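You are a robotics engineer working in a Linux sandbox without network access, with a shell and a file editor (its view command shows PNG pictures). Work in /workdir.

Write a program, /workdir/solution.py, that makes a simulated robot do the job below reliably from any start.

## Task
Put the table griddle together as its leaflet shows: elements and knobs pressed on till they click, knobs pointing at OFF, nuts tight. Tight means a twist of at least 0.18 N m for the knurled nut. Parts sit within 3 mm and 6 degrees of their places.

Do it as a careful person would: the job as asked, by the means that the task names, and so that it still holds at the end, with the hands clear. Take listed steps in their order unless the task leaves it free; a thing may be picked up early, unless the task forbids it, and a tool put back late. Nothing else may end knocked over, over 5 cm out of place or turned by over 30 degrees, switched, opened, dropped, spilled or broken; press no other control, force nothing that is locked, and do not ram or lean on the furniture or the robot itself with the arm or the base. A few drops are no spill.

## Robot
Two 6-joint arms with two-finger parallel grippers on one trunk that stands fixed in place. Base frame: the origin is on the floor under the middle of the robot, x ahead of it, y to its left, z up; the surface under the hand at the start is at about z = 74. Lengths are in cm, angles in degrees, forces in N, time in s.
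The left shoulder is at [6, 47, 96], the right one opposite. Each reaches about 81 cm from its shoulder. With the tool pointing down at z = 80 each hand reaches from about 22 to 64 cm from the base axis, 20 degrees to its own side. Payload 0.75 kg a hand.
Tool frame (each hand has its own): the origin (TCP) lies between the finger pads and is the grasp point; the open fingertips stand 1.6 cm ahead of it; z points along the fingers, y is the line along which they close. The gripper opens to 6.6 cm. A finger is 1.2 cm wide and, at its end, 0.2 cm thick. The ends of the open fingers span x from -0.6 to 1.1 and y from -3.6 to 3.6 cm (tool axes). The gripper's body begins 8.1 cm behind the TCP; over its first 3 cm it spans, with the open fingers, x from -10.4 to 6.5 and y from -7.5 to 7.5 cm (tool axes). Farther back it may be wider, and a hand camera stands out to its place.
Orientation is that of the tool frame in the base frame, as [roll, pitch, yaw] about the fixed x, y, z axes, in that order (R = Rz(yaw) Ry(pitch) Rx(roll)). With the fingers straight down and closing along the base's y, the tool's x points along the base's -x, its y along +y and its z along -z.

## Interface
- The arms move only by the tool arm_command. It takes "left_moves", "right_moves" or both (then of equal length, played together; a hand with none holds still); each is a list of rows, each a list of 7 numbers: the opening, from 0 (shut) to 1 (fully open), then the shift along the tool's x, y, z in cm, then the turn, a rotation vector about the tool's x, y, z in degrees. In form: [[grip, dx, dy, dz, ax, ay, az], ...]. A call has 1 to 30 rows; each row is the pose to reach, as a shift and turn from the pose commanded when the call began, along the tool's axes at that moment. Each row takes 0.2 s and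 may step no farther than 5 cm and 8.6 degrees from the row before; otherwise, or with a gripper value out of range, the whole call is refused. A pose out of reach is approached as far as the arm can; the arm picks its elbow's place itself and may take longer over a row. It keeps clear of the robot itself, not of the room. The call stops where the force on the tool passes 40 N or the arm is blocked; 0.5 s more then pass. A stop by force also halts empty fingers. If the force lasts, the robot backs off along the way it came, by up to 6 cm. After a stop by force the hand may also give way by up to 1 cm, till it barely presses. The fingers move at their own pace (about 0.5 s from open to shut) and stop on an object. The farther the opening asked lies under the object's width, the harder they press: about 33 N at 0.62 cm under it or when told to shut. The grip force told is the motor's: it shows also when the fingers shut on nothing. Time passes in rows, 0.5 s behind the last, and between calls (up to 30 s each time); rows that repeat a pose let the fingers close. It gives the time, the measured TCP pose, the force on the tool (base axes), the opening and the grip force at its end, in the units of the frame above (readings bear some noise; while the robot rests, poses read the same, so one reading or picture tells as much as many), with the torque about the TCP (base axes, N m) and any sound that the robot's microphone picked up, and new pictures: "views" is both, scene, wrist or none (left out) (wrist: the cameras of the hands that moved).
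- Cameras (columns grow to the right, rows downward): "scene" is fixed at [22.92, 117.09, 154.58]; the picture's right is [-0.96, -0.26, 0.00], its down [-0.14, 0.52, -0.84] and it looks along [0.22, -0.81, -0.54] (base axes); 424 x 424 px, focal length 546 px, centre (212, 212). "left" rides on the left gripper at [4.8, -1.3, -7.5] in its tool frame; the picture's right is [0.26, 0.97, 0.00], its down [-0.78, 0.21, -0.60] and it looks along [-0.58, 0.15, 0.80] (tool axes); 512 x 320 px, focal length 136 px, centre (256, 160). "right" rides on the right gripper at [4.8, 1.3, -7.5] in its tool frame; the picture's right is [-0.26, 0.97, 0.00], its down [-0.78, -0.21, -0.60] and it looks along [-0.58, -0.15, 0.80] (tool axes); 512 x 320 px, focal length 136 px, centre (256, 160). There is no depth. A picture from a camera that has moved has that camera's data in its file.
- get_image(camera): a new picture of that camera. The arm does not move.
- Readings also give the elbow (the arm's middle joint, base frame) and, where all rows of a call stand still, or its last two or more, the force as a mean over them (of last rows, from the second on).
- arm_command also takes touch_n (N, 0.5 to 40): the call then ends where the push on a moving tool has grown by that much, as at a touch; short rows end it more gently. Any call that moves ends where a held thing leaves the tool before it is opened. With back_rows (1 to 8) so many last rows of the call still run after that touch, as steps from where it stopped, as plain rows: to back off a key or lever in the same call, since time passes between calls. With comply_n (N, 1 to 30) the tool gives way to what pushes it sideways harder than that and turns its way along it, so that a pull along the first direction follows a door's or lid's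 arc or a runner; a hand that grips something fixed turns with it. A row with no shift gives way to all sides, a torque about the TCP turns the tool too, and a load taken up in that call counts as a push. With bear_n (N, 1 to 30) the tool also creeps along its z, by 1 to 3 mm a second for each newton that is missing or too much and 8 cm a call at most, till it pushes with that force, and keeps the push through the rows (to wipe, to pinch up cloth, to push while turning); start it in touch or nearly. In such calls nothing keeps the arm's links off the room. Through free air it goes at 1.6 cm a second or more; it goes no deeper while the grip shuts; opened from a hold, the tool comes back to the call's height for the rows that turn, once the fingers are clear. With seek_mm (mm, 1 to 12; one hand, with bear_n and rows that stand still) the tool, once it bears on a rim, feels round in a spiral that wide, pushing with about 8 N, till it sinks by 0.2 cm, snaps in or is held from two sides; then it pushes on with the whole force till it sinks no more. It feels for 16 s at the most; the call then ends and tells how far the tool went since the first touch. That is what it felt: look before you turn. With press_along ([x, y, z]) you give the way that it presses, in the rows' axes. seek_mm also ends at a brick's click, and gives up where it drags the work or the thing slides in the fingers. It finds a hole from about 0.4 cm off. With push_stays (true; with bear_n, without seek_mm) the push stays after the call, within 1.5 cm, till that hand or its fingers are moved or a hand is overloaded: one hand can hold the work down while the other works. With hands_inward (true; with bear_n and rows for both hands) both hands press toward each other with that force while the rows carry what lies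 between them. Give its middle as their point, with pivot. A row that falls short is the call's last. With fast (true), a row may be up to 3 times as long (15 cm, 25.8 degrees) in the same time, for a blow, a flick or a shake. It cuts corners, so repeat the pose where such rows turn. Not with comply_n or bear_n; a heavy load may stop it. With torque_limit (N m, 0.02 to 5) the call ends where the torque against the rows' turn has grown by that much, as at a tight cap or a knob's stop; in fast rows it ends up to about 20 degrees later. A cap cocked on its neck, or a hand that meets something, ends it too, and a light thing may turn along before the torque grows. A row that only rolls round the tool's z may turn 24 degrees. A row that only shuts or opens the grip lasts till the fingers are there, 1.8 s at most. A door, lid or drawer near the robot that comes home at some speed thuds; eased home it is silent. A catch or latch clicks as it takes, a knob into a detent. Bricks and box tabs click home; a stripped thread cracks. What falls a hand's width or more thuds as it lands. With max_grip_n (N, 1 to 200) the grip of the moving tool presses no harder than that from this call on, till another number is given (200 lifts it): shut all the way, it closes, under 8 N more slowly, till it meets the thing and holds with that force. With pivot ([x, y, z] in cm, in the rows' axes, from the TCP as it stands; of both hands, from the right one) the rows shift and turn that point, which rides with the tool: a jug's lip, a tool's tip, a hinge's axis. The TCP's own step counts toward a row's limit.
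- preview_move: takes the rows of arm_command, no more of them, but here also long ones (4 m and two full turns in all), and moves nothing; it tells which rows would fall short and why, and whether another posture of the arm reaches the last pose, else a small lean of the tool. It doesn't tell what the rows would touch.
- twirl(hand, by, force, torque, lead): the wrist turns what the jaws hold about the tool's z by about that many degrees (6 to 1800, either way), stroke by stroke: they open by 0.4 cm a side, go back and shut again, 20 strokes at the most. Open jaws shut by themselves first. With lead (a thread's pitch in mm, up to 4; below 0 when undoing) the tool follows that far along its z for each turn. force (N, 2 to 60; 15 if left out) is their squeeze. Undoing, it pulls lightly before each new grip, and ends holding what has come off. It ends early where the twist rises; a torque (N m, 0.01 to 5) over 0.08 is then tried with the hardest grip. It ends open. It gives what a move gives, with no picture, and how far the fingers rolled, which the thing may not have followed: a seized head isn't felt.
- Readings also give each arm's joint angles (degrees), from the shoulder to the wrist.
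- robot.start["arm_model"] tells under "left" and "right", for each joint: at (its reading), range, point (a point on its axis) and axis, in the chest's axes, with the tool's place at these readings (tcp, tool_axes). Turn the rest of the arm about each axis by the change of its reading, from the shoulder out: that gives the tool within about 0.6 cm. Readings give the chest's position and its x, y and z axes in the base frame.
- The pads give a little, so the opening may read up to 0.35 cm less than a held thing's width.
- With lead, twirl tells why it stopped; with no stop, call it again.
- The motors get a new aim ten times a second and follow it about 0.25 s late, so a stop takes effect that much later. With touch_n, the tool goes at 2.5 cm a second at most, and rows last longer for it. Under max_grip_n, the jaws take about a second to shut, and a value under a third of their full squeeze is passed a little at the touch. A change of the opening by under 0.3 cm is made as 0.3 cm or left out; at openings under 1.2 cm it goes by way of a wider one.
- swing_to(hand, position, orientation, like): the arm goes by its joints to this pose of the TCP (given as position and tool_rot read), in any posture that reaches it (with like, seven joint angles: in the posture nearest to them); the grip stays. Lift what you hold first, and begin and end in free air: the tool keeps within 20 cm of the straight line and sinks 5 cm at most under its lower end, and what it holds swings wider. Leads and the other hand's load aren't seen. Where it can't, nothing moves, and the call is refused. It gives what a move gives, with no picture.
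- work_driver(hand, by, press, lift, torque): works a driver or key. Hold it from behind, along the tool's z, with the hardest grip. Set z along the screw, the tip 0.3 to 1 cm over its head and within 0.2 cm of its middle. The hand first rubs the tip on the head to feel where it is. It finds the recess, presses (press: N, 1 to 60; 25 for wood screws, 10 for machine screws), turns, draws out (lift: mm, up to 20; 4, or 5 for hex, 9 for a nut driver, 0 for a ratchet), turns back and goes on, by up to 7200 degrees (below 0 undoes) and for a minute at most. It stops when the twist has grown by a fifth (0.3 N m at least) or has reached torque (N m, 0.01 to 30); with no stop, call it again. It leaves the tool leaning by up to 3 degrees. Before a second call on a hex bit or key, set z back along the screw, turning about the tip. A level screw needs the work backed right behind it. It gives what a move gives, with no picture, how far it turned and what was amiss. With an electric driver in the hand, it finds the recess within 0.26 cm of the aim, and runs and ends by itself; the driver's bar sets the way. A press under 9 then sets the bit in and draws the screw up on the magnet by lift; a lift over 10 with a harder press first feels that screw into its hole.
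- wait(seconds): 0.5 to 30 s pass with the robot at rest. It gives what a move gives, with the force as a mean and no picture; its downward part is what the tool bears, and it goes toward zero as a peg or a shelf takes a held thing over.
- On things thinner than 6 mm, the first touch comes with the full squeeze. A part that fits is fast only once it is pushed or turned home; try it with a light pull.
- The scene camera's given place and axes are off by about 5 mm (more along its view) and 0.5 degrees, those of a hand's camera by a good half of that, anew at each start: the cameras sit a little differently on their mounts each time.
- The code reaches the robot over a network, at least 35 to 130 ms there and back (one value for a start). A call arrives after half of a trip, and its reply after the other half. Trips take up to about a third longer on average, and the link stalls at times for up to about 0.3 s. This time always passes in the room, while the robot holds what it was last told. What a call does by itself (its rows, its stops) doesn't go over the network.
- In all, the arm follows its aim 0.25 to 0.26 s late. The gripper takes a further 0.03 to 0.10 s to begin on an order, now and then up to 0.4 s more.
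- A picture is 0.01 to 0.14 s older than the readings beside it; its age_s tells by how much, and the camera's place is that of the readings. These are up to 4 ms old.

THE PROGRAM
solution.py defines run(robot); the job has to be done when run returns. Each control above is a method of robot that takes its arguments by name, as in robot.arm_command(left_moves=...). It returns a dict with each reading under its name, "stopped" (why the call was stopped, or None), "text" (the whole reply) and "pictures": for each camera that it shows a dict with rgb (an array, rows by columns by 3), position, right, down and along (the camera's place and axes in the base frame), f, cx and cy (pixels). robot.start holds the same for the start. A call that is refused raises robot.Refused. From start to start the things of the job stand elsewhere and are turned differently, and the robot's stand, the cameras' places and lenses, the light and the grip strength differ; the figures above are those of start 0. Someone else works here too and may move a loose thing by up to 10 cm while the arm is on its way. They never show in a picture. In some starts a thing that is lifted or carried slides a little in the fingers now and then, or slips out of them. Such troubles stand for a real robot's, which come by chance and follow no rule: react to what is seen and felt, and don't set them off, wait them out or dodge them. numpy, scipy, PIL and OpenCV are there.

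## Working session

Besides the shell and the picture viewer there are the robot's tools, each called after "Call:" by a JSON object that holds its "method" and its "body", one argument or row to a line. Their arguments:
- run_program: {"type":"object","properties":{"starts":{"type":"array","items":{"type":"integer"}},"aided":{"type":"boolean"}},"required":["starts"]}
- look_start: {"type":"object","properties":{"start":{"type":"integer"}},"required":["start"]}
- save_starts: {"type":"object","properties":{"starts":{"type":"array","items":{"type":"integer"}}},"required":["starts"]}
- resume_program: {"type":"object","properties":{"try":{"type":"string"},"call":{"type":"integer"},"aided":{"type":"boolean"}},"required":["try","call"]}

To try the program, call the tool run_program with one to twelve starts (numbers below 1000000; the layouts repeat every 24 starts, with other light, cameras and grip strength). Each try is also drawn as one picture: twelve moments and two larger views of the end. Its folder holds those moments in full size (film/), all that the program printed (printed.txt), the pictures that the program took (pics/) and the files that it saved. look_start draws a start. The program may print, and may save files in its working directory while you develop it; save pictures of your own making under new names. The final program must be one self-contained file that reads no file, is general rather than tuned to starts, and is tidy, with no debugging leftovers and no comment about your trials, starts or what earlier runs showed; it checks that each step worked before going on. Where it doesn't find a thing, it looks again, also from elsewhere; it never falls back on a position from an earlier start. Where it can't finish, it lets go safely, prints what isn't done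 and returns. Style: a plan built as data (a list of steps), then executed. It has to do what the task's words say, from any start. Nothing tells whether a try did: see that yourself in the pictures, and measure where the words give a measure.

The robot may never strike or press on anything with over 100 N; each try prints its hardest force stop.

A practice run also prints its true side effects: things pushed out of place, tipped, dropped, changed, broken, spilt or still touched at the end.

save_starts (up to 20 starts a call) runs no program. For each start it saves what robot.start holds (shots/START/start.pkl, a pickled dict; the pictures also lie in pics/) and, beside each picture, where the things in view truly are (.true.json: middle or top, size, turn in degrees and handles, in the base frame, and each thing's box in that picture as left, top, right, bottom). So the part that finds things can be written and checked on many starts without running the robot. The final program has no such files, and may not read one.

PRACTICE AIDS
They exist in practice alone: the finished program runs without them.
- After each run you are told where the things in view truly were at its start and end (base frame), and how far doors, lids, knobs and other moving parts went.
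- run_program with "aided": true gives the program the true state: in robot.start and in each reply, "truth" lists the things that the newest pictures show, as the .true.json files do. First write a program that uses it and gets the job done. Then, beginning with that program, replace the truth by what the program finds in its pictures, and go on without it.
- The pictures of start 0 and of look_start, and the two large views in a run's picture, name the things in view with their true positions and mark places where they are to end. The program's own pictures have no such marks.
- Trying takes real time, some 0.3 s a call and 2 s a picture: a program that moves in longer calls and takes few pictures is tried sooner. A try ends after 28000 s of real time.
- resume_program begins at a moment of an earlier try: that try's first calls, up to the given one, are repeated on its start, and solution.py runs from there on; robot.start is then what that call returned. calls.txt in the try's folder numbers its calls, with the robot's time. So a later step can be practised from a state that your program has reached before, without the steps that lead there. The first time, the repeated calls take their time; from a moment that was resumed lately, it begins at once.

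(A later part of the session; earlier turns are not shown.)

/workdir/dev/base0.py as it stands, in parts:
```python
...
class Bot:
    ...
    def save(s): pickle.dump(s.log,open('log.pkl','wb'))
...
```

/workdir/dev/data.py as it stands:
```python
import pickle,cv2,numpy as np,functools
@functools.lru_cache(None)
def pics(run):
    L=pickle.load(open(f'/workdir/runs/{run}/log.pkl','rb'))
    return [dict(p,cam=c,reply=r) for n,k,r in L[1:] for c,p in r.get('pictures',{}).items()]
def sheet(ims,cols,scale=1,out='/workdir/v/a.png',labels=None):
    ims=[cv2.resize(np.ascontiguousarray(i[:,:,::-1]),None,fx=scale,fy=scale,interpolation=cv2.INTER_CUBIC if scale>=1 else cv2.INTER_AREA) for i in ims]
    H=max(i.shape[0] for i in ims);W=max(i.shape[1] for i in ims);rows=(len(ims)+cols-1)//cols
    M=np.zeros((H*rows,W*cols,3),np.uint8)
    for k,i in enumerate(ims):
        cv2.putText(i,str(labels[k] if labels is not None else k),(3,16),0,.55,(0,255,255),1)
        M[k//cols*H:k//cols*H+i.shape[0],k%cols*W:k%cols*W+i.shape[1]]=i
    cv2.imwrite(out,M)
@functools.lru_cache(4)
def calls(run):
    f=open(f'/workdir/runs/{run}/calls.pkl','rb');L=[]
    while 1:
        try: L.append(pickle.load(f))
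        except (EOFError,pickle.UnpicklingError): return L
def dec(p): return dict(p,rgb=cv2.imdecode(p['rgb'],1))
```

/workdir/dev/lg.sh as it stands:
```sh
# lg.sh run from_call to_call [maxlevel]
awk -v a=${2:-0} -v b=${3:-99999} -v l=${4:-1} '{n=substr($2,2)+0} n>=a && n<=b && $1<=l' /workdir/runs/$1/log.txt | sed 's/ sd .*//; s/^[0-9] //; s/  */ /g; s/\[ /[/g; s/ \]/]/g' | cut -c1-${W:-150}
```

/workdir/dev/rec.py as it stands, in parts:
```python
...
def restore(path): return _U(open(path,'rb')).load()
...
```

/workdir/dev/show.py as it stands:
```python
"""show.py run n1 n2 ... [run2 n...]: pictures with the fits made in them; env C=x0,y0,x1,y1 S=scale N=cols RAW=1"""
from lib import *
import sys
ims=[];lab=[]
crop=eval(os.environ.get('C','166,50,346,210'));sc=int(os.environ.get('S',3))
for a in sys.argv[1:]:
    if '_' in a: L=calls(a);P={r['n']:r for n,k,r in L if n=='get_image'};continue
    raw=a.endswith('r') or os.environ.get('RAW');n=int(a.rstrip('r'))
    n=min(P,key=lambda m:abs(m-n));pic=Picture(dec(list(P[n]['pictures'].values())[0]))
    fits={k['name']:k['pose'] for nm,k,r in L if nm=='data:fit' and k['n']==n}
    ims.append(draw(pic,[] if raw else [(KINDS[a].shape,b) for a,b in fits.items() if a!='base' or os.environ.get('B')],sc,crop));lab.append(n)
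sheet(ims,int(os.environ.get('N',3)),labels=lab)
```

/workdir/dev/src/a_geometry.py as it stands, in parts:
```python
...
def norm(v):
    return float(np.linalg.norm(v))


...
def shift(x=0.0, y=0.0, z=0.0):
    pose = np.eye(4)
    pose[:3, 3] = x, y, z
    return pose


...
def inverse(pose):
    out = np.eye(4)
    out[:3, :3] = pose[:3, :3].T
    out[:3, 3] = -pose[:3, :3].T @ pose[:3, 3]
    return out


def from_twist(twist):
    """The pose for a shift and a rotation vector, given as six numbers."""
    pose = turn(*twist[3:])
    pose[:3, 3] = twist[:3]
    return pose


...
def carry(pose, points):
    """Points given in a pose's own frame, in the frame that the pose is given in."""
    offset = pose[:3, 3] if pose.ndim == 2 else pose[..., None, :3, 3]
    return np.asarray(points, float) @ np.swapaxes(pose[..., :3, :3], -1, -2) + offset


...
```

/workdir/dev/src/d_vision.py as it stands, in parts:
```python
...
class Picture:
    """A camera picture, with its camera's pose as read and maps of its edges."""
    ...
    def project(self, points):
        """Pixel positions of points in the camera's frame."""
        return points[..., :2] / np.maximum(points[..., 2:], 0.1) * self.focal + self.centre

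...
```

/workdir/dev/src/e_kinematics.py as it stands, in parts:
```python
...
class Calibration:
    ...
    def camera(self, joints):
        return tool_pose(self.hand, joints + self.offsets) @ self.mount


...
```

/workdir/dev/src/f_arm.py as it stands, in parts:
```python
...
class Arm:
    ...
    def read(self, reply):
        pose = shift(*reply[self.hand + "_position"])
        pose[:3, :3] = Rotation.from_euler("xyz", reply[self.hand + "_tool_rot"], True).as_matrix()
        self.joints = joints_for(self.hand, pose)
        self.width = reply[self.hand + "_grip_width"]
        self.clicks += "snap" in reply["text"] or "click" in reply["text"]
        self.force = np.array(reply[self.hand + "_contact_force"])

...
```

View /workdir/v/a.png

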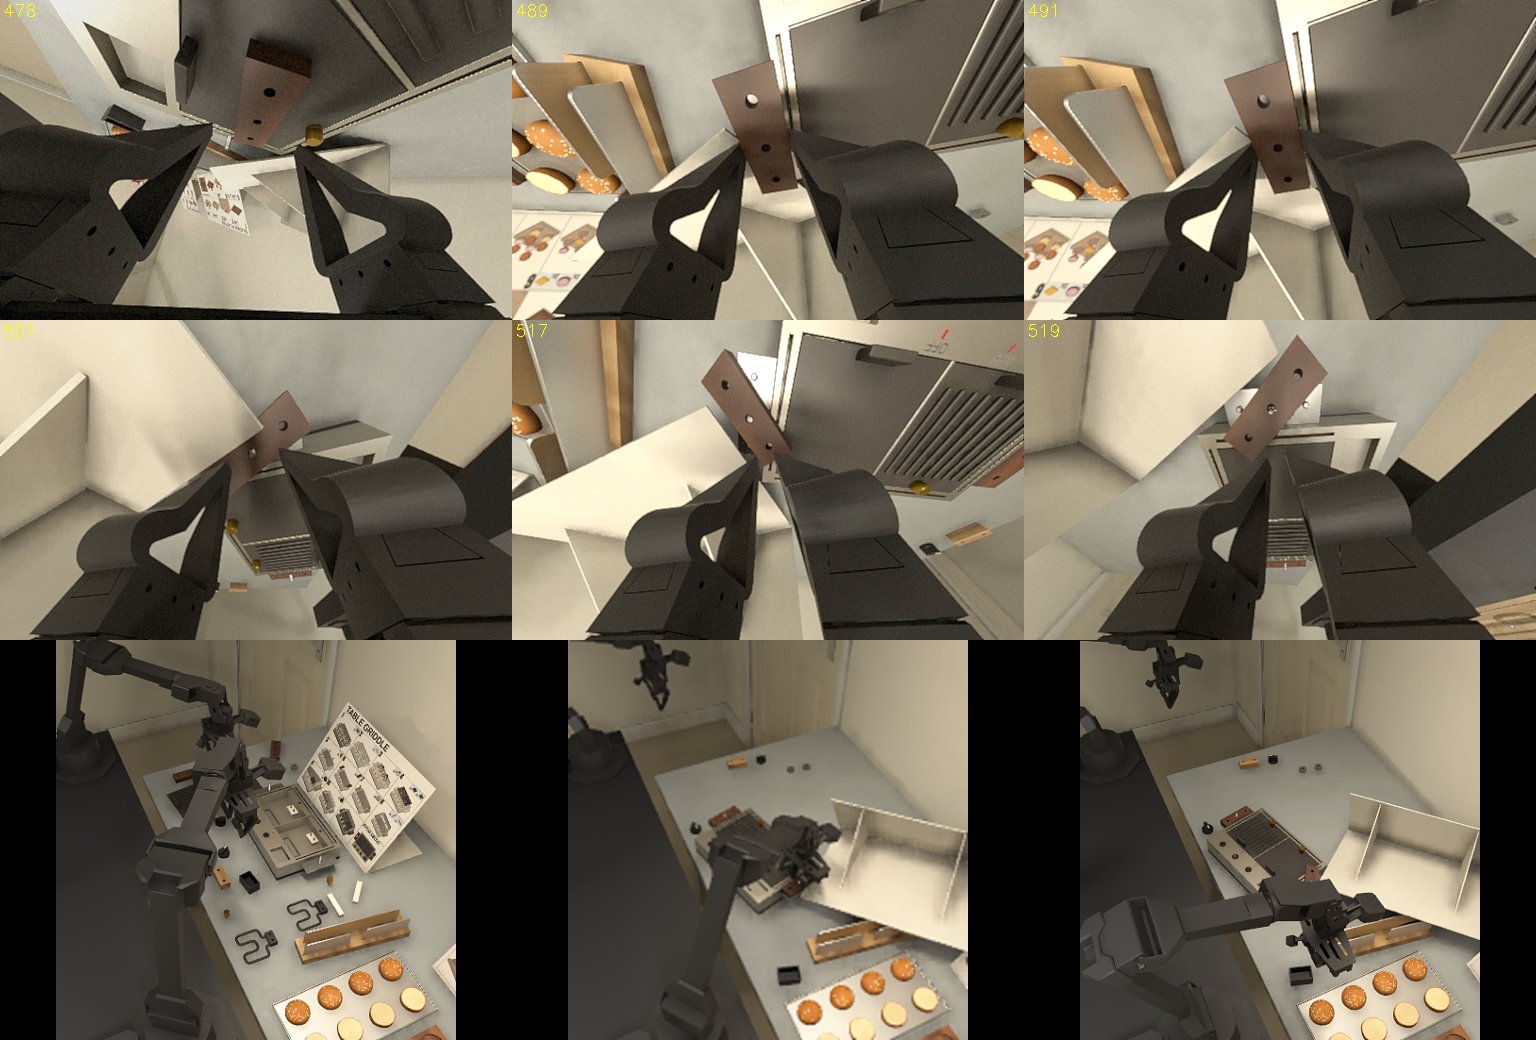

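```bash
cd /workdir/dev; cat > film.py <<'E'
import sys,glob
from PIL import Image, ImageDraw
f=sorted(glob.glob(f'/workdir/runs/{sys.argv[1]}/film/*'));ks=[int(a) for a in sys.argv[2:]] or range(12)
o=Image.new('RGB',(400*min(4,len(ks)),400*((len(ks)+3)//4)))
for k,i in enumerate(ks):
    im=Image.open(f[i]).crop((120,0,520,400));ImageDraw.Draw(im).text((4,4),f[i].split('/')[-1],fill='yellow');o.paste(im,(400*(k%4),400*(k//4)))
o.save('/workdir/v/a.png')
E
python film.py 032_start61 1 2 3 4 5 6 7 8; W=130 sh lg.sh 032_start61 0 480 0 | grep -v "CHECK\|== step"
```

```text
[74 103s] pick grease cup right [36.99 -12.17 74.] lean 6.0 skew 0 [45.71 41.03 84.75 7.2 59.67 36.53]
[83 150s] set down grease cup [31.4 -39.2 74.] -17.95
[98 169s] pick pin block left [30.82 -7.04 74.] lean 12.0 skew 0 [-64.74 55.86 57.45 -2.49 57.49 28.43]
[107 186s] set down pin block [50.6 37.6 74.] 81.0
[118 205s] pick knob left [29.48 10.28 74.] lean 0.0 skew 0 [-58.53 34.72 98.71 3.94 47.96 -13.16]
[126 217s] set down knob [27.8 14.8 74.] -172.79
[138 235s] pick knob left [38.79 13.11 74.] lean 6.0 skew 0 [-48.07 36.9 94.4 7.44 44.65 -27.37]
[146 249s] set down knob [59. 36.4 74.] 52.94
[158 267s] pick knob right [34.88 1.17 74.] lean 12.0 skew 0 [60.59 49.04 70.4 -5.6 51.46 38.03]
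[167 283s] set down knob [65. -32. 74.] -77.94
[221 381s] base moved [38.03 -4.55 74.12] -75.23
[221 381s] pick ceramic rest right [61.97 -26.33 74.] lean 12.0 skew 0 [17.61 56.88 55.93 9.69 57.51 -31.78]
[243 420s] pick ceramic rest right [54.44 -27.4 74.] lean 6.0 skew 0 [23.64 50.83 67.75 -3.06 65.04 -59.28]
[264 458s] pick heating element right [34.85 -29.42 74.] lean 0.0 skew 0 [30.28 23.9 122.73 2.82 34.07 33.17]
[285 495s] pick heating element right [50.75 -26.63 74.] lean 18.0 skew 0 [27.2 36.59 98.81 -14.69 30.61 43.35]
[307 535s] pick ribbed plate left [34.72 26.14 74.] lean 0.0 skew 0 [-44.47 20.43 128.22 3.94 32.75 38.83]
[331 582s] pick flat plate left [50.53 26.25 74.] lean 24.0 skew 0 [-19.46 32.85 107.4 -34.69 38.71 98.5]
[356 630s] pick lock pin right [27.39 -19.17 74.] lean 18.0 skew 0 [43.21 19.31 129.11 38.97 26.46 -87.82]
[359 639s] TROUBLE the lock pin is not seen where it should be
[363 648s] FOUND lock pin [26.87 -21.29 74.76] 89.99
[363 648s] pick lock pin right [56.7 -20.68 74.] lean 18.0 skew 0 [27.59 45.52 76.7 -1.17 40.73 11.2]
[383 686s] pick lock pin right [26.87 -21.29 74.78] lean 102.0 skew 0 [51.22 26.01 120.53 -2.28 45.72 -13.45]
[391 700s] set down lock pin [39.06 -12.67 80.58] -69.91
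[401 714s] pick lock pin right [38.55 -13.05 80.58] lean 54.0 skew 0 [26.86 31.85 101.8 50.45 52.75 65.61]
[427 770s] pick side handle left [37.28 37.66 74.] lean 0.0 skew 0 [-17.68 22.05 125.64 3.94 33.7 -18.6]
[457 827s] pick side handle left [69.32 37.31 74.] lean 36.0 skew -14 [-19.69 65.16 45.55 42.32 59.58 -82.83]
[467 849s] set down side handle [41.63 -10.52 79.8] -148.77
[478 867s] pick side handle right [41.79 -10.95 79.8] lean 0.0 skew 0 [44.73 40.09 75.71 2.82 64.89 -75.39]
```

View /workdir/v/a.png

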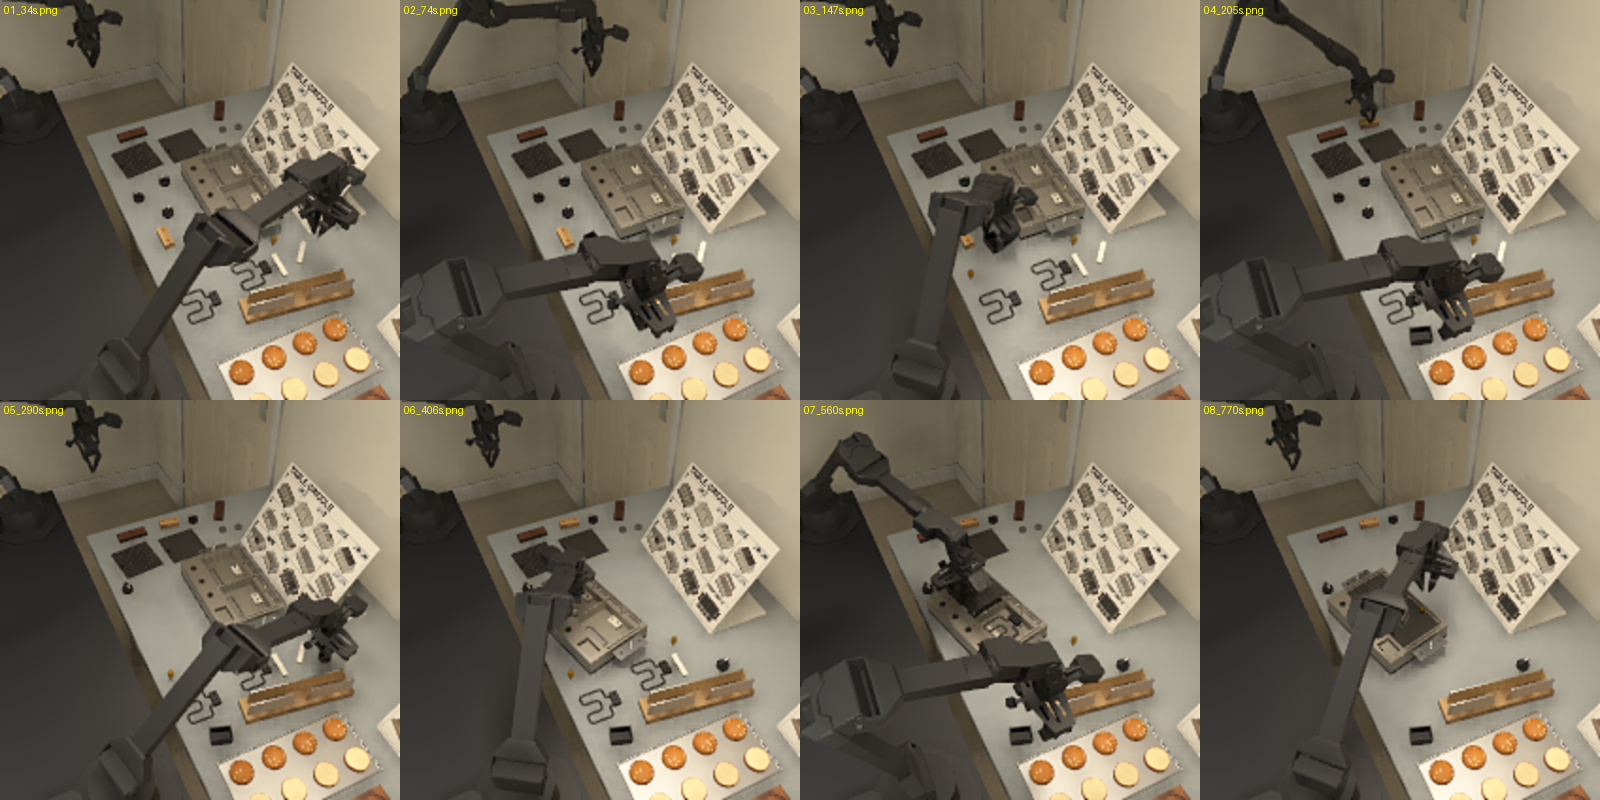

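```bash
cd /workdir/dev; python t2.py 032_start61 455 471 left; grep -n "def leaflet_shape" -A12 src/c_parts.py; sed -n 1,30p src/c_hand.py; cat t2.py; C=0,0,512,320 S=1 N=3 python show.py 032_start61 430r 439r 457r 460r 467r 469r
```

```text
455 arm_ 6 [35.89, 11.93, 83.94] [51.0, 31.0, 0.0, 88.4, -3.7, 62.4, -23.9] 3.89 [-0.4, -1.2, -3.3]
456 arm_ 2 [35.88, 11.91, 84.02] [51.0, 31.0, 0.0, 88.3, -3.7, 62.6, -23.9] 6.58 [-0.2, 0.7, -2.6]
458 arm_ 22 [68.99, 36.74, 81.49] [19.7, 60.6, 0.0, 45.8, -40.4, 62.8, 80.0] 5.38 [-3.2, 1.0, 1.6]
460 arm_ 8 [69.22, 36.35, 78.96] [20.0, 63.8, 0.0, 44.7, -41.6, 61.0, 82.1] 5.38 [2.3, -0.8, 2.0]
462 arm_ 12 [69.06, 36.48, 77.46] [19.9, 65.2, 0.0, 44.8, -42.0, 60.1, 82.6] 5.38 [-3.6, 0.4, 2.3]
463 arm_ 12 [69.05, 36.47, 77.37] [20.0, 65.6, 0.0, 44.0, -41.8, 60.8, 82.7] 5.38 [-4.5, 1.6, 2.1]
464 arm_ 12 [68.99, 36.69, 77.06] [19.8, 65.6, 0.0, 44.7, -42.0, 60.2, 82.6] 5.38 [-6.3, 3.1, 2.0]
465 arm_ 2 [69.04, 36.76, 76.98] [19.8, 65.8, 0.0, 44.6, -42.4, 60.2, 83.3] 3.31 [-8.0, 3.5, 2.4]
466 arm_ 7 [68.99, 36.75, 79.34] [19.8, 63.2, 0.0, 45.1, -41.4, 61.9, 81.8] 3.31 [9.5, -3.7, -3.8]
468 arm_ 30 [44.46, -8.55, 84.79] [56.4, 53.9, 0.0, 50.2, -5.4, 43.6, 5.1] 3.29 [6.1, -10.0, -3.3]
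469 arm_ 5 [40.84, -10.1, 84.83] [59.2, 51.0, 0.0, 56.2, -3.4, 38.8, 0.3] 3.29 [5.3, -9.8, -2.3]
471 arm_ 10 [40.67, -10.31, 82.0] [59.3, 53.3, 0.0, 57.8, -3.1, 34.4, -0.2] 3.29 [0.0, 0.6, 2.5]
143:def leaflet_shape():
144-    """The stand that holds the leaflet; it leans back along x."""
145-    shape = Shape(step=1.0)
146-    corners = [(0, -21, 0), (15, -21, 26), (15, 21, 26), (0, 21, 0)]
147-    for k in range(4):
148-        shape.line(corners[k - 1], corners[k])
149-    for x in range(0, 15, 3):
150-        shape.solid(x + 0.2, x + 3.2, -20.8, 20.8, 0, (x + 0.1) * 26 / 15)
151-    return shape
152-
153-
154-def table_shape():
155-    """The table's front edge and left end, from the corner where they meet."""
# --------------------------------------------------------------------------------------
# The gripper's own shape, in the tool frame.
# --------------------------------------------------------------------------------------

TIP, OPEN, EMPTY = 1.55, 6.6, 0.08
BITE = np.array([0.25, 0.0, 1.0])
TIPS = np.array([(-0.4, 0, TIP), (0.9, 0, TIP)])
DOWN = turn(y=180)
BODY_POINTS = np.array([(x, y, z + min(x + 4, 0) / 5) for x in np.linspace(-10.9, 6.5, 11)
                        for y in np.linspace(-7.5, 7.5, 10) for z in (-8.1, -12.0)
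                        if (abs(x) < 4 or abs(y) < 3) and (z > -9 or not -10 < x < 6)])


def on_finger(side, width, points):
    """Tool frame points from (x, distance behind the finger's inner face, z)."""
    x, depth, z = np.array(points, float).T
    return np.c_[x, side * (width / 2 + 0.162 - 0.1 * z + depth), z]


@lru_cache(100)
def finger_points(width):
    """Points on the outside of both fingers."""
    points = []
    for back in (0, 0.5, 1.0, 1.6, 2.3, 3.1, 4.0, 5.2, 6.7):
        depth = np.interp(back, (0, 1, 2, 3, 4.5, 7), (0.2, 0.55, 0.9, 1.2, 1.75, 2.9))
        low, high = min(-0.07 - 0.36 * back, -0.6), 3.0 if back > 6 else 0.9 + 0.2 * back
        points += [(x, 0, TIP - back) for x in (low, high)]
        points += [(x, depth, TIP - back) for x in np.linspace(low, high, 3 if back < 2 else 5)]
    return np.vstack([on_finger(side, width, points) for side in (-1, 1)])

from lib import *
import sys
L=calls(sys.argv[1]);h=sys.argv[4]
for n,k,r in L:
    if int(sys.argv[2])<=r.get('n',0)<=int(sys.argv[3]) and n not in('get_image',) and not n.startswith('data'):
        m=k.get(h+'_moves')
        print(r['n'],n[:4],len(m) if m else '', r.get(h+'_position'), r.get(h+'_joint angles'), r.get(h+'_grip_width'), r.get(h+'_contact_force'))
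```

View /workdir/v/a.png

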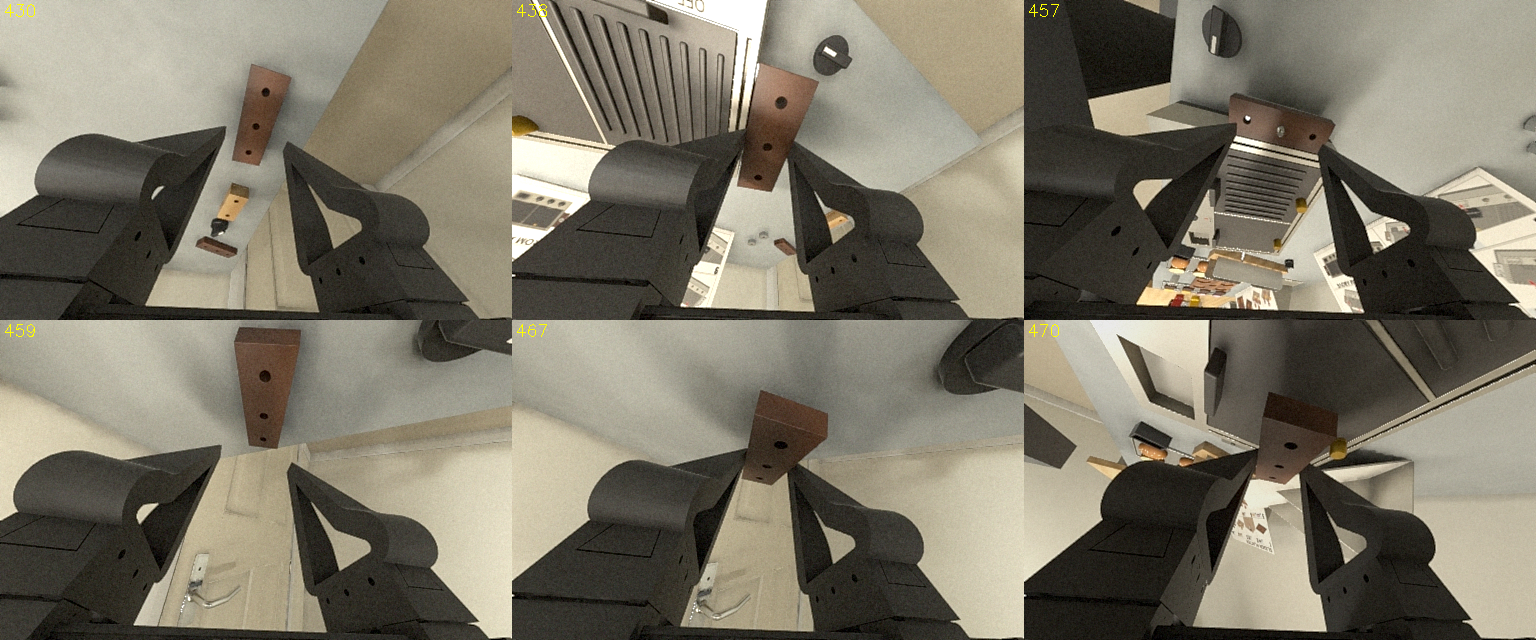

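```bash
cd /workdir/dev; cat > path.py <<'E'
from lib import *
import sys
L=calls(sys.argv[1]);h=sys.argv[2];last=None
for n,k,r in L:
    if n.startswith('data') or n=='get_image': continue
    if r.get('n') in map(int,sys.argv[3:]):
        P=shift(*last[h+'_position']);P[:3,:3]=Rotation.from_euler('xyz',last[h+'_tool_rot'],True).as_matrix()
        print(r['n'],r['text'][:0],[l for l in r['text'].split('\n') if 'heard' in l])
        for row in k[h+'_moves'][::2]:
            Q=P@from_twist(np.array(row[1:]));print('  ',Q[:3,3].round(1),'x',Q[:3,0].round(1),'z',Q[:3,2].round(1))
    if 'left_position' in r: last=r
E
python path.py 032_start61 left 458 468; grep -n heard ../runs/032_start61/log.txt | cut -c1-120; sed -n 1,111p src/e_kinematics.py | grep -n "def \|^[A-Z]"
```

```text
458  []
   [35.8 12.  84.4] x [-0.2  1.   0.1] z [ 0.   0.1 -1. ]
   [38.5 14.3 84.2] x [-0.4  0.9  0.1] z [ 0.1  0.1 -1. ]
   [42.4 17.2 83.4] x [-0.6  0.8  0. ] z [ 0.1  0.1 -1. ]
   [46.3 20.2 83.5] x [-0.8  0.6 -0. ] z [ 0.2  0.2 -1. ]
   [50.2 23.1 83.6] x [-0.9  0.4 -0.1] z [ 0.2  0.2 -0.9]
   [54.1 26.1 83.7] x [-0.9  0.2 -0.2] z [ 0.3  0.3 -0.9]
   [57.9 29.1 83.8] x [-0.9  0.  -0.3] z [ 0.3  0.3 -0.9]
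   [61.7 32.1 84. ] x [-0.9 -0.2 -0.5] z [ 0.4  0.4 -0.9]
   [65.6 35.  84.2] x [-0.7 -0.4 -0.6] z [ 0.4  0.4 -0.8]
   [68.6 37.2 84.5] x [-0.6 -0.5 -0.6] z [ 0.4  0.5 -0.8]
   [68.8 37.4 80.7] x [-0.6 -0.5 -0.6] z [ 0.4  0.5 -0.8]
468  []
   [68.9 36.  77.8] x [-0.6 -0.5 -0.6] z [ 0.4  0.5 -0.8]
   [69.2 33.5 79.8] x [-0.6 -0.5 -0.6] z [ 0.4  0.4 -0.8]
   [68.4 29.9 78.5] x [-0.7 -0.4 -0.6] z [ 0.4  0.4 -0.8]
   [67.8 26.1 78.8] x [-0.8 -0.4 -0.5] z [ 0.5  0.3 -0.8]
   [67.6 21.9 80.9] x [-0.8 -0.3 -0.5] z [ 0.5  0.2 -0.8]
   [65.3 18.8 79.6] x [-0.8 -0.2 -0.5] z [ 0.5  0.2 -0.9]
   [63.3 15.5 79.1] x [-0.9 -0.  -0.5] z [ 0.5  0.1 -0.9]
   [61.3 12.1 78.9] x [-0.9  0.1 -0.5] z [ 0.5  0.  -0.9]
   [59.2  8.7 78.8] x [-0.9  0.2 -0.5] z [ 0.5 -0.1 -0.9]
   [57.   5.4 77.3] x [-0.8  0.3 -0.5] z [ 0.5 -0.1 -0.9]
   [55.4  1.8 79.7] x [-0.8  0.4 -0.5] z [ 0.5 -0.2 -0.9]
   [53.9 -0.2 82.4] x [-0.7  0.4 -0.5] z [ 0.4 -0.2 -0.9]
   [51.9 -2.9 82.1] x [-0.7  0.5 -0.5] z [ 0.4 -0.3 -0.9]
   [49.4 -5.5 84.8] x [-0.6  0.6 -0.5] z [ 0.4 -0.4 -0.8]
   [46.3 -7.7 85.5] x [-0.5  0.6 -0.5] z [ 0.4 -0.4 -0.8]
243:1 [280 490s] SAID arm_command  ['heard: snap']
288:1 [302 530s] SAID arm_command  ['heard: snap']
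5:HANDS = ("left", "right")
6:SHOULDERS = {"left": np.array([6.0, 47.0, 96.0]), "right": np.array([6.0, -47.0, 96.0])}
7:UPPER_ARM, FOREARM, HAND_LENGTH = np.array([5.955, 0.0, 30.0]), 30.0, 19.975
8:LINKS = np.array([0 * UP, 0 * UP, UPPER_ARM, FOREARM * UP, 0 * UP, HAND_LENGTH * UP])
9:AXES = (2, 1, 1, 2, 1, 2)
10:JOINT_LOW = np.array([-120.0, -60.0, 22.0, -100.0, 8.0, -172.0])
11:JOINT_HIGH = np.array([120.0, 69.3, 150.0, 100.0, 122.0, 172.0])
12:TRUNK_EDGE = np.array([16.3, 82.9])
13:HAND_BALLS = np.array([(x, side * y, z, radius) for side in (-1, 1) for x, y, z, radius in (
18:def joint_frames(hand, joints):
30:def tool_pose(hand, joints):
34:def jacobian(hand, joints):
41:def joints_for(hand, poses):
59:def joint_margin(joints):
64:def trunk_gap(hand, joints):
78:    def camera(self, joints):
82:def calibrate(calibrations, sightings, landmarks):
```

```bash
cd /workdir/dev; cat > where.py <<'E'
"""where.py run state x y from to: crops around a table point in all pictures that show it"""
from lib import *
import sys
run=sys.argv[1];F=restore(f'/workdir/runs/{run}/state_2.pkl')[0];p=np.array([float(sys.argv[2]),float(sys.argv[3]),75.]);ims=[];lab=[];R=int(os.environ.get('R',30))
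for n,k,r in calls(run):
    if n.startswith('data'):continue
    if n!='get_image': last=r;continue
    if not int(sys.argv[4])<=r['n']<=int(sys.argv[5]):continue
    c,pic=list(r['pictures'].items())[0]
    if c=='scene':continue
    arm=F.arms[c=='right'];arm.read(last);pic=Picture(dec(pic));q=carry(inverse(arm.known.camera(arm.joints)),p);u,v=pic.project(q)
    if q[2]>2 and 8<u<504 and 8<v<312 and norm(q)<45:
        im=cv2.getRectSubPix(pic.rgb.astype(np.uint8),(2*R,2*R),(float(u),float(v)));ims.append(cv2.resize(im,(180,180),interpolation=cv2.INTER_CUBIC));lab.append(r['n'])
sheet(ims[:32],8,labels=lab[:32]);print(lab)
E
python where.py 032_start61 27.3 -20 240 360; W=200 sh lg.sh 032_start58 1050 1130 2 | grep -v "measure\|hold\|CHECK\|TROUBLE" | head -40
```

```text
[254, 264, 318, 320, 331, 341, 343, 356, 359]
[1056 2046s] slide 18 [0.5 0.41 -0.04 9.18 2.91 -10.9 -3.5 -0.2] [0.1 0.06 -0.27 6.14 6.63 -17.3 -19.2 6.5]
[1057 2048s] slide 17 [-0.41 -0.08 -0.31 10.1 3.63 -8.6 -4.2 2.9] [0.05 -0.27 -0.26 6.31 6.76 -13.6 -16.1 7.9]
[1058 2050s] slide 16 [0.29 0.53 -0.38 9.61 3.2 -10.3 -4.2 3.9] [0.83 0.34 -0.26 6.14 6.57 -23.8 -26. 12.9]
[1065 2062s] base moved [37.28 -2.55 73.61] -90.96
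[1074 2082s] slide 16 [0.16 0.18 -0.12 9.17 2.99 -10.2 -3.1 0.2] [0.16 0.12 -0.27 6.25 6.53 -18.6 -21.2 7.5]
[1082 2096s] base moved [38.04 -2.15 74.03] -92.44
[1091 2117s] slide 15 [0.11 0.23 -0.14 9.12 3.15 -12.2 0. -0.2] [0.29 -0.05 -0.27 6.34 6.46 -18.4 -17.9 7.7]
[1092 2118s] slide 14 [-0.34 0.12 -0.27 9.5 3.34 -9.7 -0.6 -2.1] [0.63 -0.07 -0.28 6.68 6.61 -21.7 -20.3 7.9]
[1093 2120s] slide 13 [-0.68 -0.02 -0.37 10.05 3.62 -9.2 -1.6 -1.8] [0.93 -0.08 -0.27 6.36 6.17 -20.8 -17.7 2.8]
[1094 2121s] slide 12 [-1.21 -0.41 -0.41 9.53 2.92 -6.9 -1.9 -0.9] [0.87 -0.25 -0.3 7.29 6.67 -23.2 -23.2 8.3]
[1101 2133s] base moved [41.92 0.32 74.] -97.57
[1110 2154s] slide 12 [-0.28 -0.1 -0.05 8.85 3.85 -9.5 -2. -2.1] [-0.17 -0.29 -0.58 6.63 6.2 -12.4 -12. 0.4]
[1111 2155s] slide 11 [0.14 0.38 -0.09 8.5 3.5 -11.3 -0.9 4.4] [0.67 0.19 -0.59 6.16 5.86 -22.5 -22.9 11.9]
[1118 2167s] base moved [42.45 0.69 74.07] -98.95
[1127 2188s] slide 12 [-0.44 -0.18 -0.13 8.75 4.08 -8.5 -1.1 0.6] [0.18 -0.1 -0.37 6.74 6.1 -18.9 -18.2 2.6]
[1128 2190s] slide 11 [-0.71 -0.27 -0.18 8.18 3.51 -6.2 -2.2 0.7] [0.68 -0.06 -0.4 6.84 6.17 -23.3 -24.3 8.3]
```

View /workdir/v/a.png

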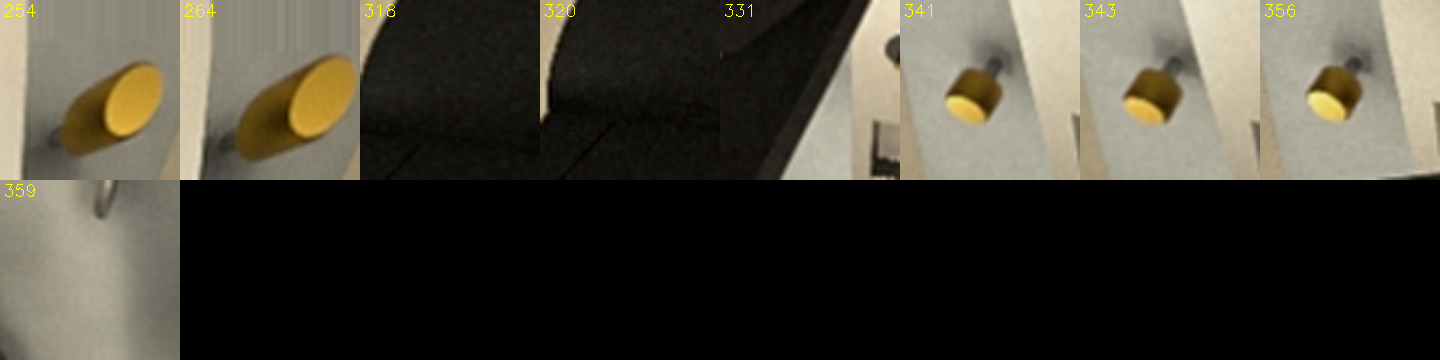

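```bash
cd /workdir/dev; python path.py 032_start61 left 357 | head -5; python path.py 032_start61 right 358;  python t2.py 032_start61 356 360 right; sed -n 1,110p src/b_shape.py | grep -n "def hulls" -A14;  sed -n 1,110p src/b_shape.py | grep -n "def solid" -A6; cat src/i_planner.py
```

```text
357  []
   [35.8 -9.3 84.7] x [-0.2  0.9 -0.4] z [ 0.2 -0.3 -0.9]
   [34.9 -1.8 86.1] x [-0.4  0.9 -0.3] z [ 0.2 -0.3 -1. ]
   [34.2  5.7 87.8] x [-0.5  0.8 -0.3] z [ 0.2 -0.2 -1. ]
   [33.3 13.2 89.5] x [-0.7  0.7 -0.2] z [ 0.2 -0.1 -1. ]
358  []
   [ 29.7 -47.4  98.6] x [-1.  0. -0.] z [ 0.  0. -1.]
   [ 29.2 -44.7  96.6] x [-1.  -0.2 -0. ] z [ 0.   0.1 -1. ]
   [ 28.9 -40.6  94.5] x [-0.9 -0.4 -0.1] z [ 0.   0.2 -1. ]
   [ 28.5 -36.6  92.4] x [-0.8 -0.6 -0.1] z [-0.   0.2 -1. ]
   [ 28.1 -32.5  90.3] x [-0.6 -0.8 -0.2] z [-0.   0.3 -1. ]
   [ 28.  -28.3  88.4] x [-0.4 -0.9 -0.3] z [-0.   0.3 -1. ]
   [ 27.6 -24.2  86.3] x [-0.2 -0.9 -0.3] z [-0.1  0.3 -0.9]
   [ 27.3 -20.1  84.2] x [ 0.  -0.9 -0.3] z [-0.1  0.3 -0.9]
   [ 27.1 -18.8  83.5] x [ 0.1 -0.9 -0.3] z [-0.1  0.3 -0.9]
   [ 26.9 -19.   83.1] x [ 0.1 -0.9 -0.3] z [-0.1  0.3 -0.9]
357 arm_  [29.69, -47.45, 98.63] [-3.5, -21.7, 0.0, 126.2, 2.9, 75.1, -2.7] 6.6 [-0.2, -0.2, -0.9]
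358 arm_ 19 [27.21, -19.32, 83.22] [43.1, 10.1, 0.0, 128.2, 29.7, 35.4, -77.6] 4.5 [-0.3, -1.0, 1.5]
360 arm_ 19 [29.94, -19.17, 90.25] [48.0, 9.4, 0.0, 109.3, 2.8, 62.4, 46.4] 1.3 [-2.3, -2.5, 0.5]
63:    def hulls(self):
64-        """The corners of each solid."""
65-        circle = np.exp(np.arange(12) * 1j * np.pi / 6)
66-        return ([np.array(list(itertools.product(*box.T))) for box in self.boxes]
67-                + [np.array([(x + radius * c.real, y + radius * c.imag, z)
68-                             for c in circle for z in heights])
69-                   for x, y, radius, *heights in self.cylinders])
70-
71-    def hides(self, eye, points, margin=-0.015, reach=1.0):
72-        """Whether the solids, grown by a margin, cut the sight lines from eye to points."""
73-        rays = (points - eye + 1e-7).astype(np.float32)
74-        hidden = np.zeros(len(points), bool)
75-        if len(self.boxes):
76-            low = (self.boxes[:, 0] - margin - eye).astype(np.float32)
77-            high = (self.boxes[:, 1] + margin - eye).astype(np.float32)
44:    def solid(self, x0, x1, y0, y1, z0, z1):
45-        box = np.sort([[x0, y0, z0], [x1, y1, z1]], axis=0)
46-        self.boxes = np.concatenate([self.boxes, box[None]])
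47-
48-    def box(self, x0, x1, y0, y1, z0, z1, foot=0.5):
49-        self.solid(x0, x1, y0, y1, z0, z1)
50-        self.rect(x0, x1, y0, y1, z1)
# --------------------------------------------------------------------------------------
# Choosing arms, grips and places. Costs are infinite where something can't be done.
# --------------------------------------------------------------------------------------

SKEWS = (0, -14, 14, -28, 28, -42, 42, -55, 55)
HOP_COST, SLIDE_COST = 5.0, 5.0


@dataclass
class Choice:
    """A way to take a thing: straight to its goal, or first to a spot on the way."""
    cost: float = np.inf
    arm: Arm = None
    grip: Grip = None
    spot: np.ndarray = None


def reach_costs(arm, tools):
    farther = tools.copy()
    farther[..., :3, 3] += 0.4 * unit((tools[..., :3, 3] - SHOULDERS[arm.hand]) * LEVEL)
    joints = arm.joints_at(farther)
    margin = np.minimum(joint_margin(joints), arm.margin(raised(tools, 5)))
    margin[tools[..., 2, 2] > -0.55] = 0
    near = (margin > 0) & (tools[..., 0, 3] - 12 * tools[..., 0, 2] < 32)
    margin[near] = np.minimum(margin[near], 12 * (trunk_gap(arm.hand, joints[near]) - 0.9))
    cost = 4 * np.exp(-np.abs(margin) / 5) + (joints[..., 5] / 220) ** 2
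    for pose in arm.mishaps:
        cost += 3 * (np.abs((tools - pose) * (5, 5, 5, 0.5)).max(axis=(-1, -2)) < 1)
    return np.where(margin > 0, cost, np.inf)


def crowding(relief, tools, opening, give):
    """How much the fingers are hemmed in. Give is how deep they may seem to reach into something."""
    inside, near, close = (relief.depth(tools, finger_points(opening), margin) for margin in (-0.25, 0.25, 1.0))
    blocked = (inside > give) | (relief.depth(tools, BODY_POINTS, 1.0) > -0.5)
    return np.where(blocked, np.inf, 4 * np.clip(near, 0, 2) + np.clip(close, 0, 2))


def grip_costs(arm, poses, grips, relief=None, seated=False):
    """What each grip costs with the thing at each pose. At a seat, the fingers hardly open."""
    tools = np.asarray(poses)[:, None] @ np.array([grip.pose for grip in grips])
    costs = reach_costs(arm, tools)
    openings = np.array([grip.width + 0.2 if seated else grip.opening for grip in grips])
    for opening in set(openings) if relief else ():
        chosen = np.isfinite(costs) & (openings == opening)
        costs[chosen] += crowding(relief, tools[chosen], opening, 0.3 * seated) * (0.15 if seated else 1.0)
    return costs


class Goal:
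    """Where a thing is to go, and what each arm's grips cost there."""

    def __init__(self, arms, kind, pose, relief, yaws=None):
        self.relief, self.options = relief, {}
        grips = [grip for grip in kind.grips() if kind.fixing != "screw" or grip.pose[2, 2] < -0.999]
        self.poses = np.array([raised(pose, kind.drop(grips[0].pose)) @ turn(z=yaw) for yaw in yaws or kind.yaws()])
        upright = len(grips)
        grips += [grip for posture in range(len(kind.toppled)) for grip in kind.grips(posture=posture + 1)]
        for arm in arms:
            costs = grip_costs(arm, self.poses, grips, relief, True).min(axis=0)
            costs += [grip.cost for grip in grips]
            best = [k for rank, k in enumerate(np.argsort(costs))
                    if np.isfinite(costs[k]) and (rank < 40 or k >= upright)]
            if best:
                self.options[arm] = [grips[k] for k in best], costs[best]

    def from_poses(self, poses, relief):
        """The best choice for taking the thing here from each of some poses."""
        choices = [Choice()] * len(poses)
        for arm, (grips, there) in self.options.items():
            for k, costs in enumerate(grip_costs(arm, poses, grips, relief) + there):
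                if costs.min() < choices[k].cost:
                    choices[k] = Choice(costs.min(), arm, grips[costs.argmin()])
        return choices


def free_spots(world, thing, relief, posture):
    """Poses at which a thing can be set down: on the table, or on the flat plate once it is in."""
    rng = np.random.default_rng(0)
    outline = carry(posture, thing.kind.shape.samples[::2, :3]) * LEVEL
    spots = np.array([flat_pose(x, y, TABLE, rng.uniform(0, 360))
                      for x in np.arange(23, 72, 1.2) for y in np.arange(-56, 56, 1.2)])
    spots = spots[world.in_work_area(carry(spots, outline), 1.8).all(axis=1)
                  & (relief.depth(spots, outline, 2.25) < 0.05)]
    flat, ribbed = (world.named(name)[0] for name in ("flat plate", "ribbed plate"))
    if flat.seat is not None:
        upper = np.array([flat.pose @ flat_pose(x, y, DECK - LEDGE, rng.uniform(0, 360))
                          for x in np.arange(-5, 5.1, 0.25) for y in np.arange(-3, 4.1, 0.7)])
        spots = np.concatenate([spots, upper[~ribbed.covers(carry(upper, outline), 0).any(axis=1)
                                             & (relief.depth(upper, outline, 1.0) < 0.5)]])
    return spots @ posture


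def choose_hop(arms, world, thing, goal, ghosts=()):
    """The best way to set a thing down where it is easier to take on. Ghosts keep places free."""
    present = world.relief(thing)
    future = Relief([other for other in world.things if other is not thing] + list(ghosts))
    grips, best = thing.kind.grips(SKEWS, thing.lie), Choice()
    places = np.concatenate([free_spots(world, thing, future, thing.kind.postures()[k]) for k in {0, thing.lie}])
    for arm in arms:
        here = grip_costs(arm, [thing.pose], grips, present)[0] + [grip.cost for grip in grips]
        usable = [k for k in np.argsort(here) if here[k] < here.min() + 8]
        usable = usable[:10] + usable[10::len(usable) // 40 + 1]
        spots = places
        for relief in (None, future) if usable and len(spots) else ():
            onward = np.array([choice.cost for choice in goal.from_poses(spots, relief)])
            apart = np.linalg.norm(spots[:, :2, 3] - goal.poses[0, :2, 3], axis=1)
            way = np.linalg.norm(spots[:, :2, 3] - thing.pose[:2, 3], axis=1)
            onward = np.minimum(onward, 30 + 0.3 * apart) + 0.015 * (way + apart)
            costs = grip_costs(arm, spots, [grips[k].square() for k in usable], relief)
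            costs += here[usable] + onward[:, None]
            spot, grip = np.unravel_index(costs.argmin(), costs.shape)
            if relief and costs.min() + HOP_COST < best.cost:
                best = Choice(costs.min() + HOP_COST, arm, grips[usable[grip]], spots[spot])
            spots = spots[np.argsort(costs.min(axis=1))[:60]]
    return best


def slide_path(start, end, step=2.5):
    """Poses of the base on its way over the table; its ends move by a step at most."""
    swing, way = wrap(yaw_of(end) - yaw_of(start)), (end - start)[:2, 3]
    count = int((norm(way) + abs(swing) * RAD * 14) / step) + 1
    return [flat_pose(*(start[:2, 3] + part * way), start[2, 3], yaw_of(start) + part * swing)
            for part in np.linspace(0, 1, count + 1)[1:]]


def in_the_way(world, end):
    """The things that the base would hit, or leave no room to grip, on its way to a pose."""
    backs = np.array([inverse(pose) for pose in slide_path(world.base.pose, end, 4)])
    body = np.array([(14.1, 9.85, 0), (17.55, 4.75, MIDDLE)])
    found = []
    for thing in world.things[1:]:
        if thing.seat is not None or norm((thing.pose - end)[:2, 3]) > 42:
            continue
        checks = [(carry(backs @ thing.pose, thing.kind.shape.samples[::4, :3]), 1.2)]
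        for x, y, _, yaw, width, _ in thing.kind.bites[:1] if thing.home is None else ():
            fingers = np.outer((-0.5, 0.5), (0, width if thing.kind.period else 0, 0))
            checks.append((carry(backs[-1] @ thing.pose @ flat_pose(x, y, 0, yaw), fingers), 2.9))
        if any(((np.abs(points[..., :1]) < body[:, 0] + margin)
                & (np.abs(points[..., 1:2] - body[:, 2]) < body[:, 1] + margin)).any() for points, margin in checks):
            found.append(thing)
    return found


@cache
def stands(facing):
    """A grid of poses for the base, near the robot."""
    return np.array([flat_pose(x, y, TABLE, 90 * facing + yaw) for x in np.arange(33, 52, 1.2)
                     for y in np.arange(-12, 9, 1.5) for yaw in range(-30, 31, 5)])


@dataclass(eq=False)
class Seat:
    """Where a part belongs, in the base's frame."""
    name: str
    pose: np.ndarray

    @cache
    def grips(self):
        """The easy grips for which there is room at the seat."""
        kind, base = KINDS[self.name], Thing("base", shift(50, 0, TABLE))
        grips = [grip for grip in kind.grips() if grip.cost < (0.01 if kind.fixing == "screw" else 3.5)]
        tools = np.array([raised(base.pose @ self.pose @ grip.pose, kind.drop(grip.pose)) for grip in grips])
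        room = np.isfinite(crowding(Relief([base]), tools, grips[0].width + 0.2, 0.3))
        return list(itertools.compress(grips, room))[::1 if kind.period else 3]

    def reach(self, arm, poses):
        """What it costs an arm to get here, with the base at each of some poses."""
        return (grip_costs(arm, poses @ self.pose, self.grips()) + [grip.cost for grip in self.grips()]).min(axis=1)

    @cache
    def reach_at_stands(self, arm, facing):
        return self.reach(arm, stands(facing))

    def costs(self, arms, world, facing):
        """What it costs to bring a part here with the base where it is, and at each of the stands."""
        by_arm = []
        for arm in arms:
            away = min(norm((thing.pose[:3, 3] - SHOULDERS[arm.hand])[:2]) for thing in world.loose(self.name))
            by_arm.append(np.r_[self.reach(arm, world.base.pose[None]), self.reach_at_stands(arm, facing)]
                          + (away > 68) * KINDS[self.name].bulk * HOP_COST)
        return np.minimum(np.min(by_arm, axis=0), 200)


def work_poses(arms, world, stages):
    """Where the base could stand for the first stage, and where for the last: the best first, no two alike."""
    facing, corners = np.sign(world.base.pose[1, 0]), [(x, y, 0) for x in (-14.1, 14.1) for y in (-9.85, 9.85)]
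    poses = np.r_[[world.base.pose], stands(facing)]
    usable = np.r_[True, world.in_work_area(carry(poses[1:], corners), 0.5).all(axis=1)]
    poses = poses[usable]
    costs, *earlier = (sum(seat.costs(arms, world, facing)[usable] for seat in seats) for seats in stages[::-1])
    last = costs.argmin()
    for slides, more in enumerate(earlier, 1):
        costs = more + np.minimum(costs, costs.min() + SLIDE_COST * slides)
    costs[1:] += SLIDE_COST
    waiting, given = [(costs[0], 0, [])], []
    for k in 1 + np.argsort(costs[1:]):
        while waiting and waiting[0][0] <= costs[k]:
            cost, best, bulky = heapq.heappop(waiting)
            ends = carry(poses[best], corners)
            if not any(bulky == other and np.abs(ends - there).max() < 4 for there, other in given):
                given.append((ends, bulky))
                note(1, "work pose", poses[best][:2, 3], yaw_of(poses[best]), cost, costs[best], costs.min(), costs[0])  #D
                yield poses[best], poses[last if stages[1:] else best]
        things = in_the_way(world, poses[k])
        heapq.heappush(waiting, (costs[k] + sum(0.6 * thing.kind.bulk ** 2 for thing in things), k,
                                 [thing for thing in things if thing.kind.bulk > 2]))
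```

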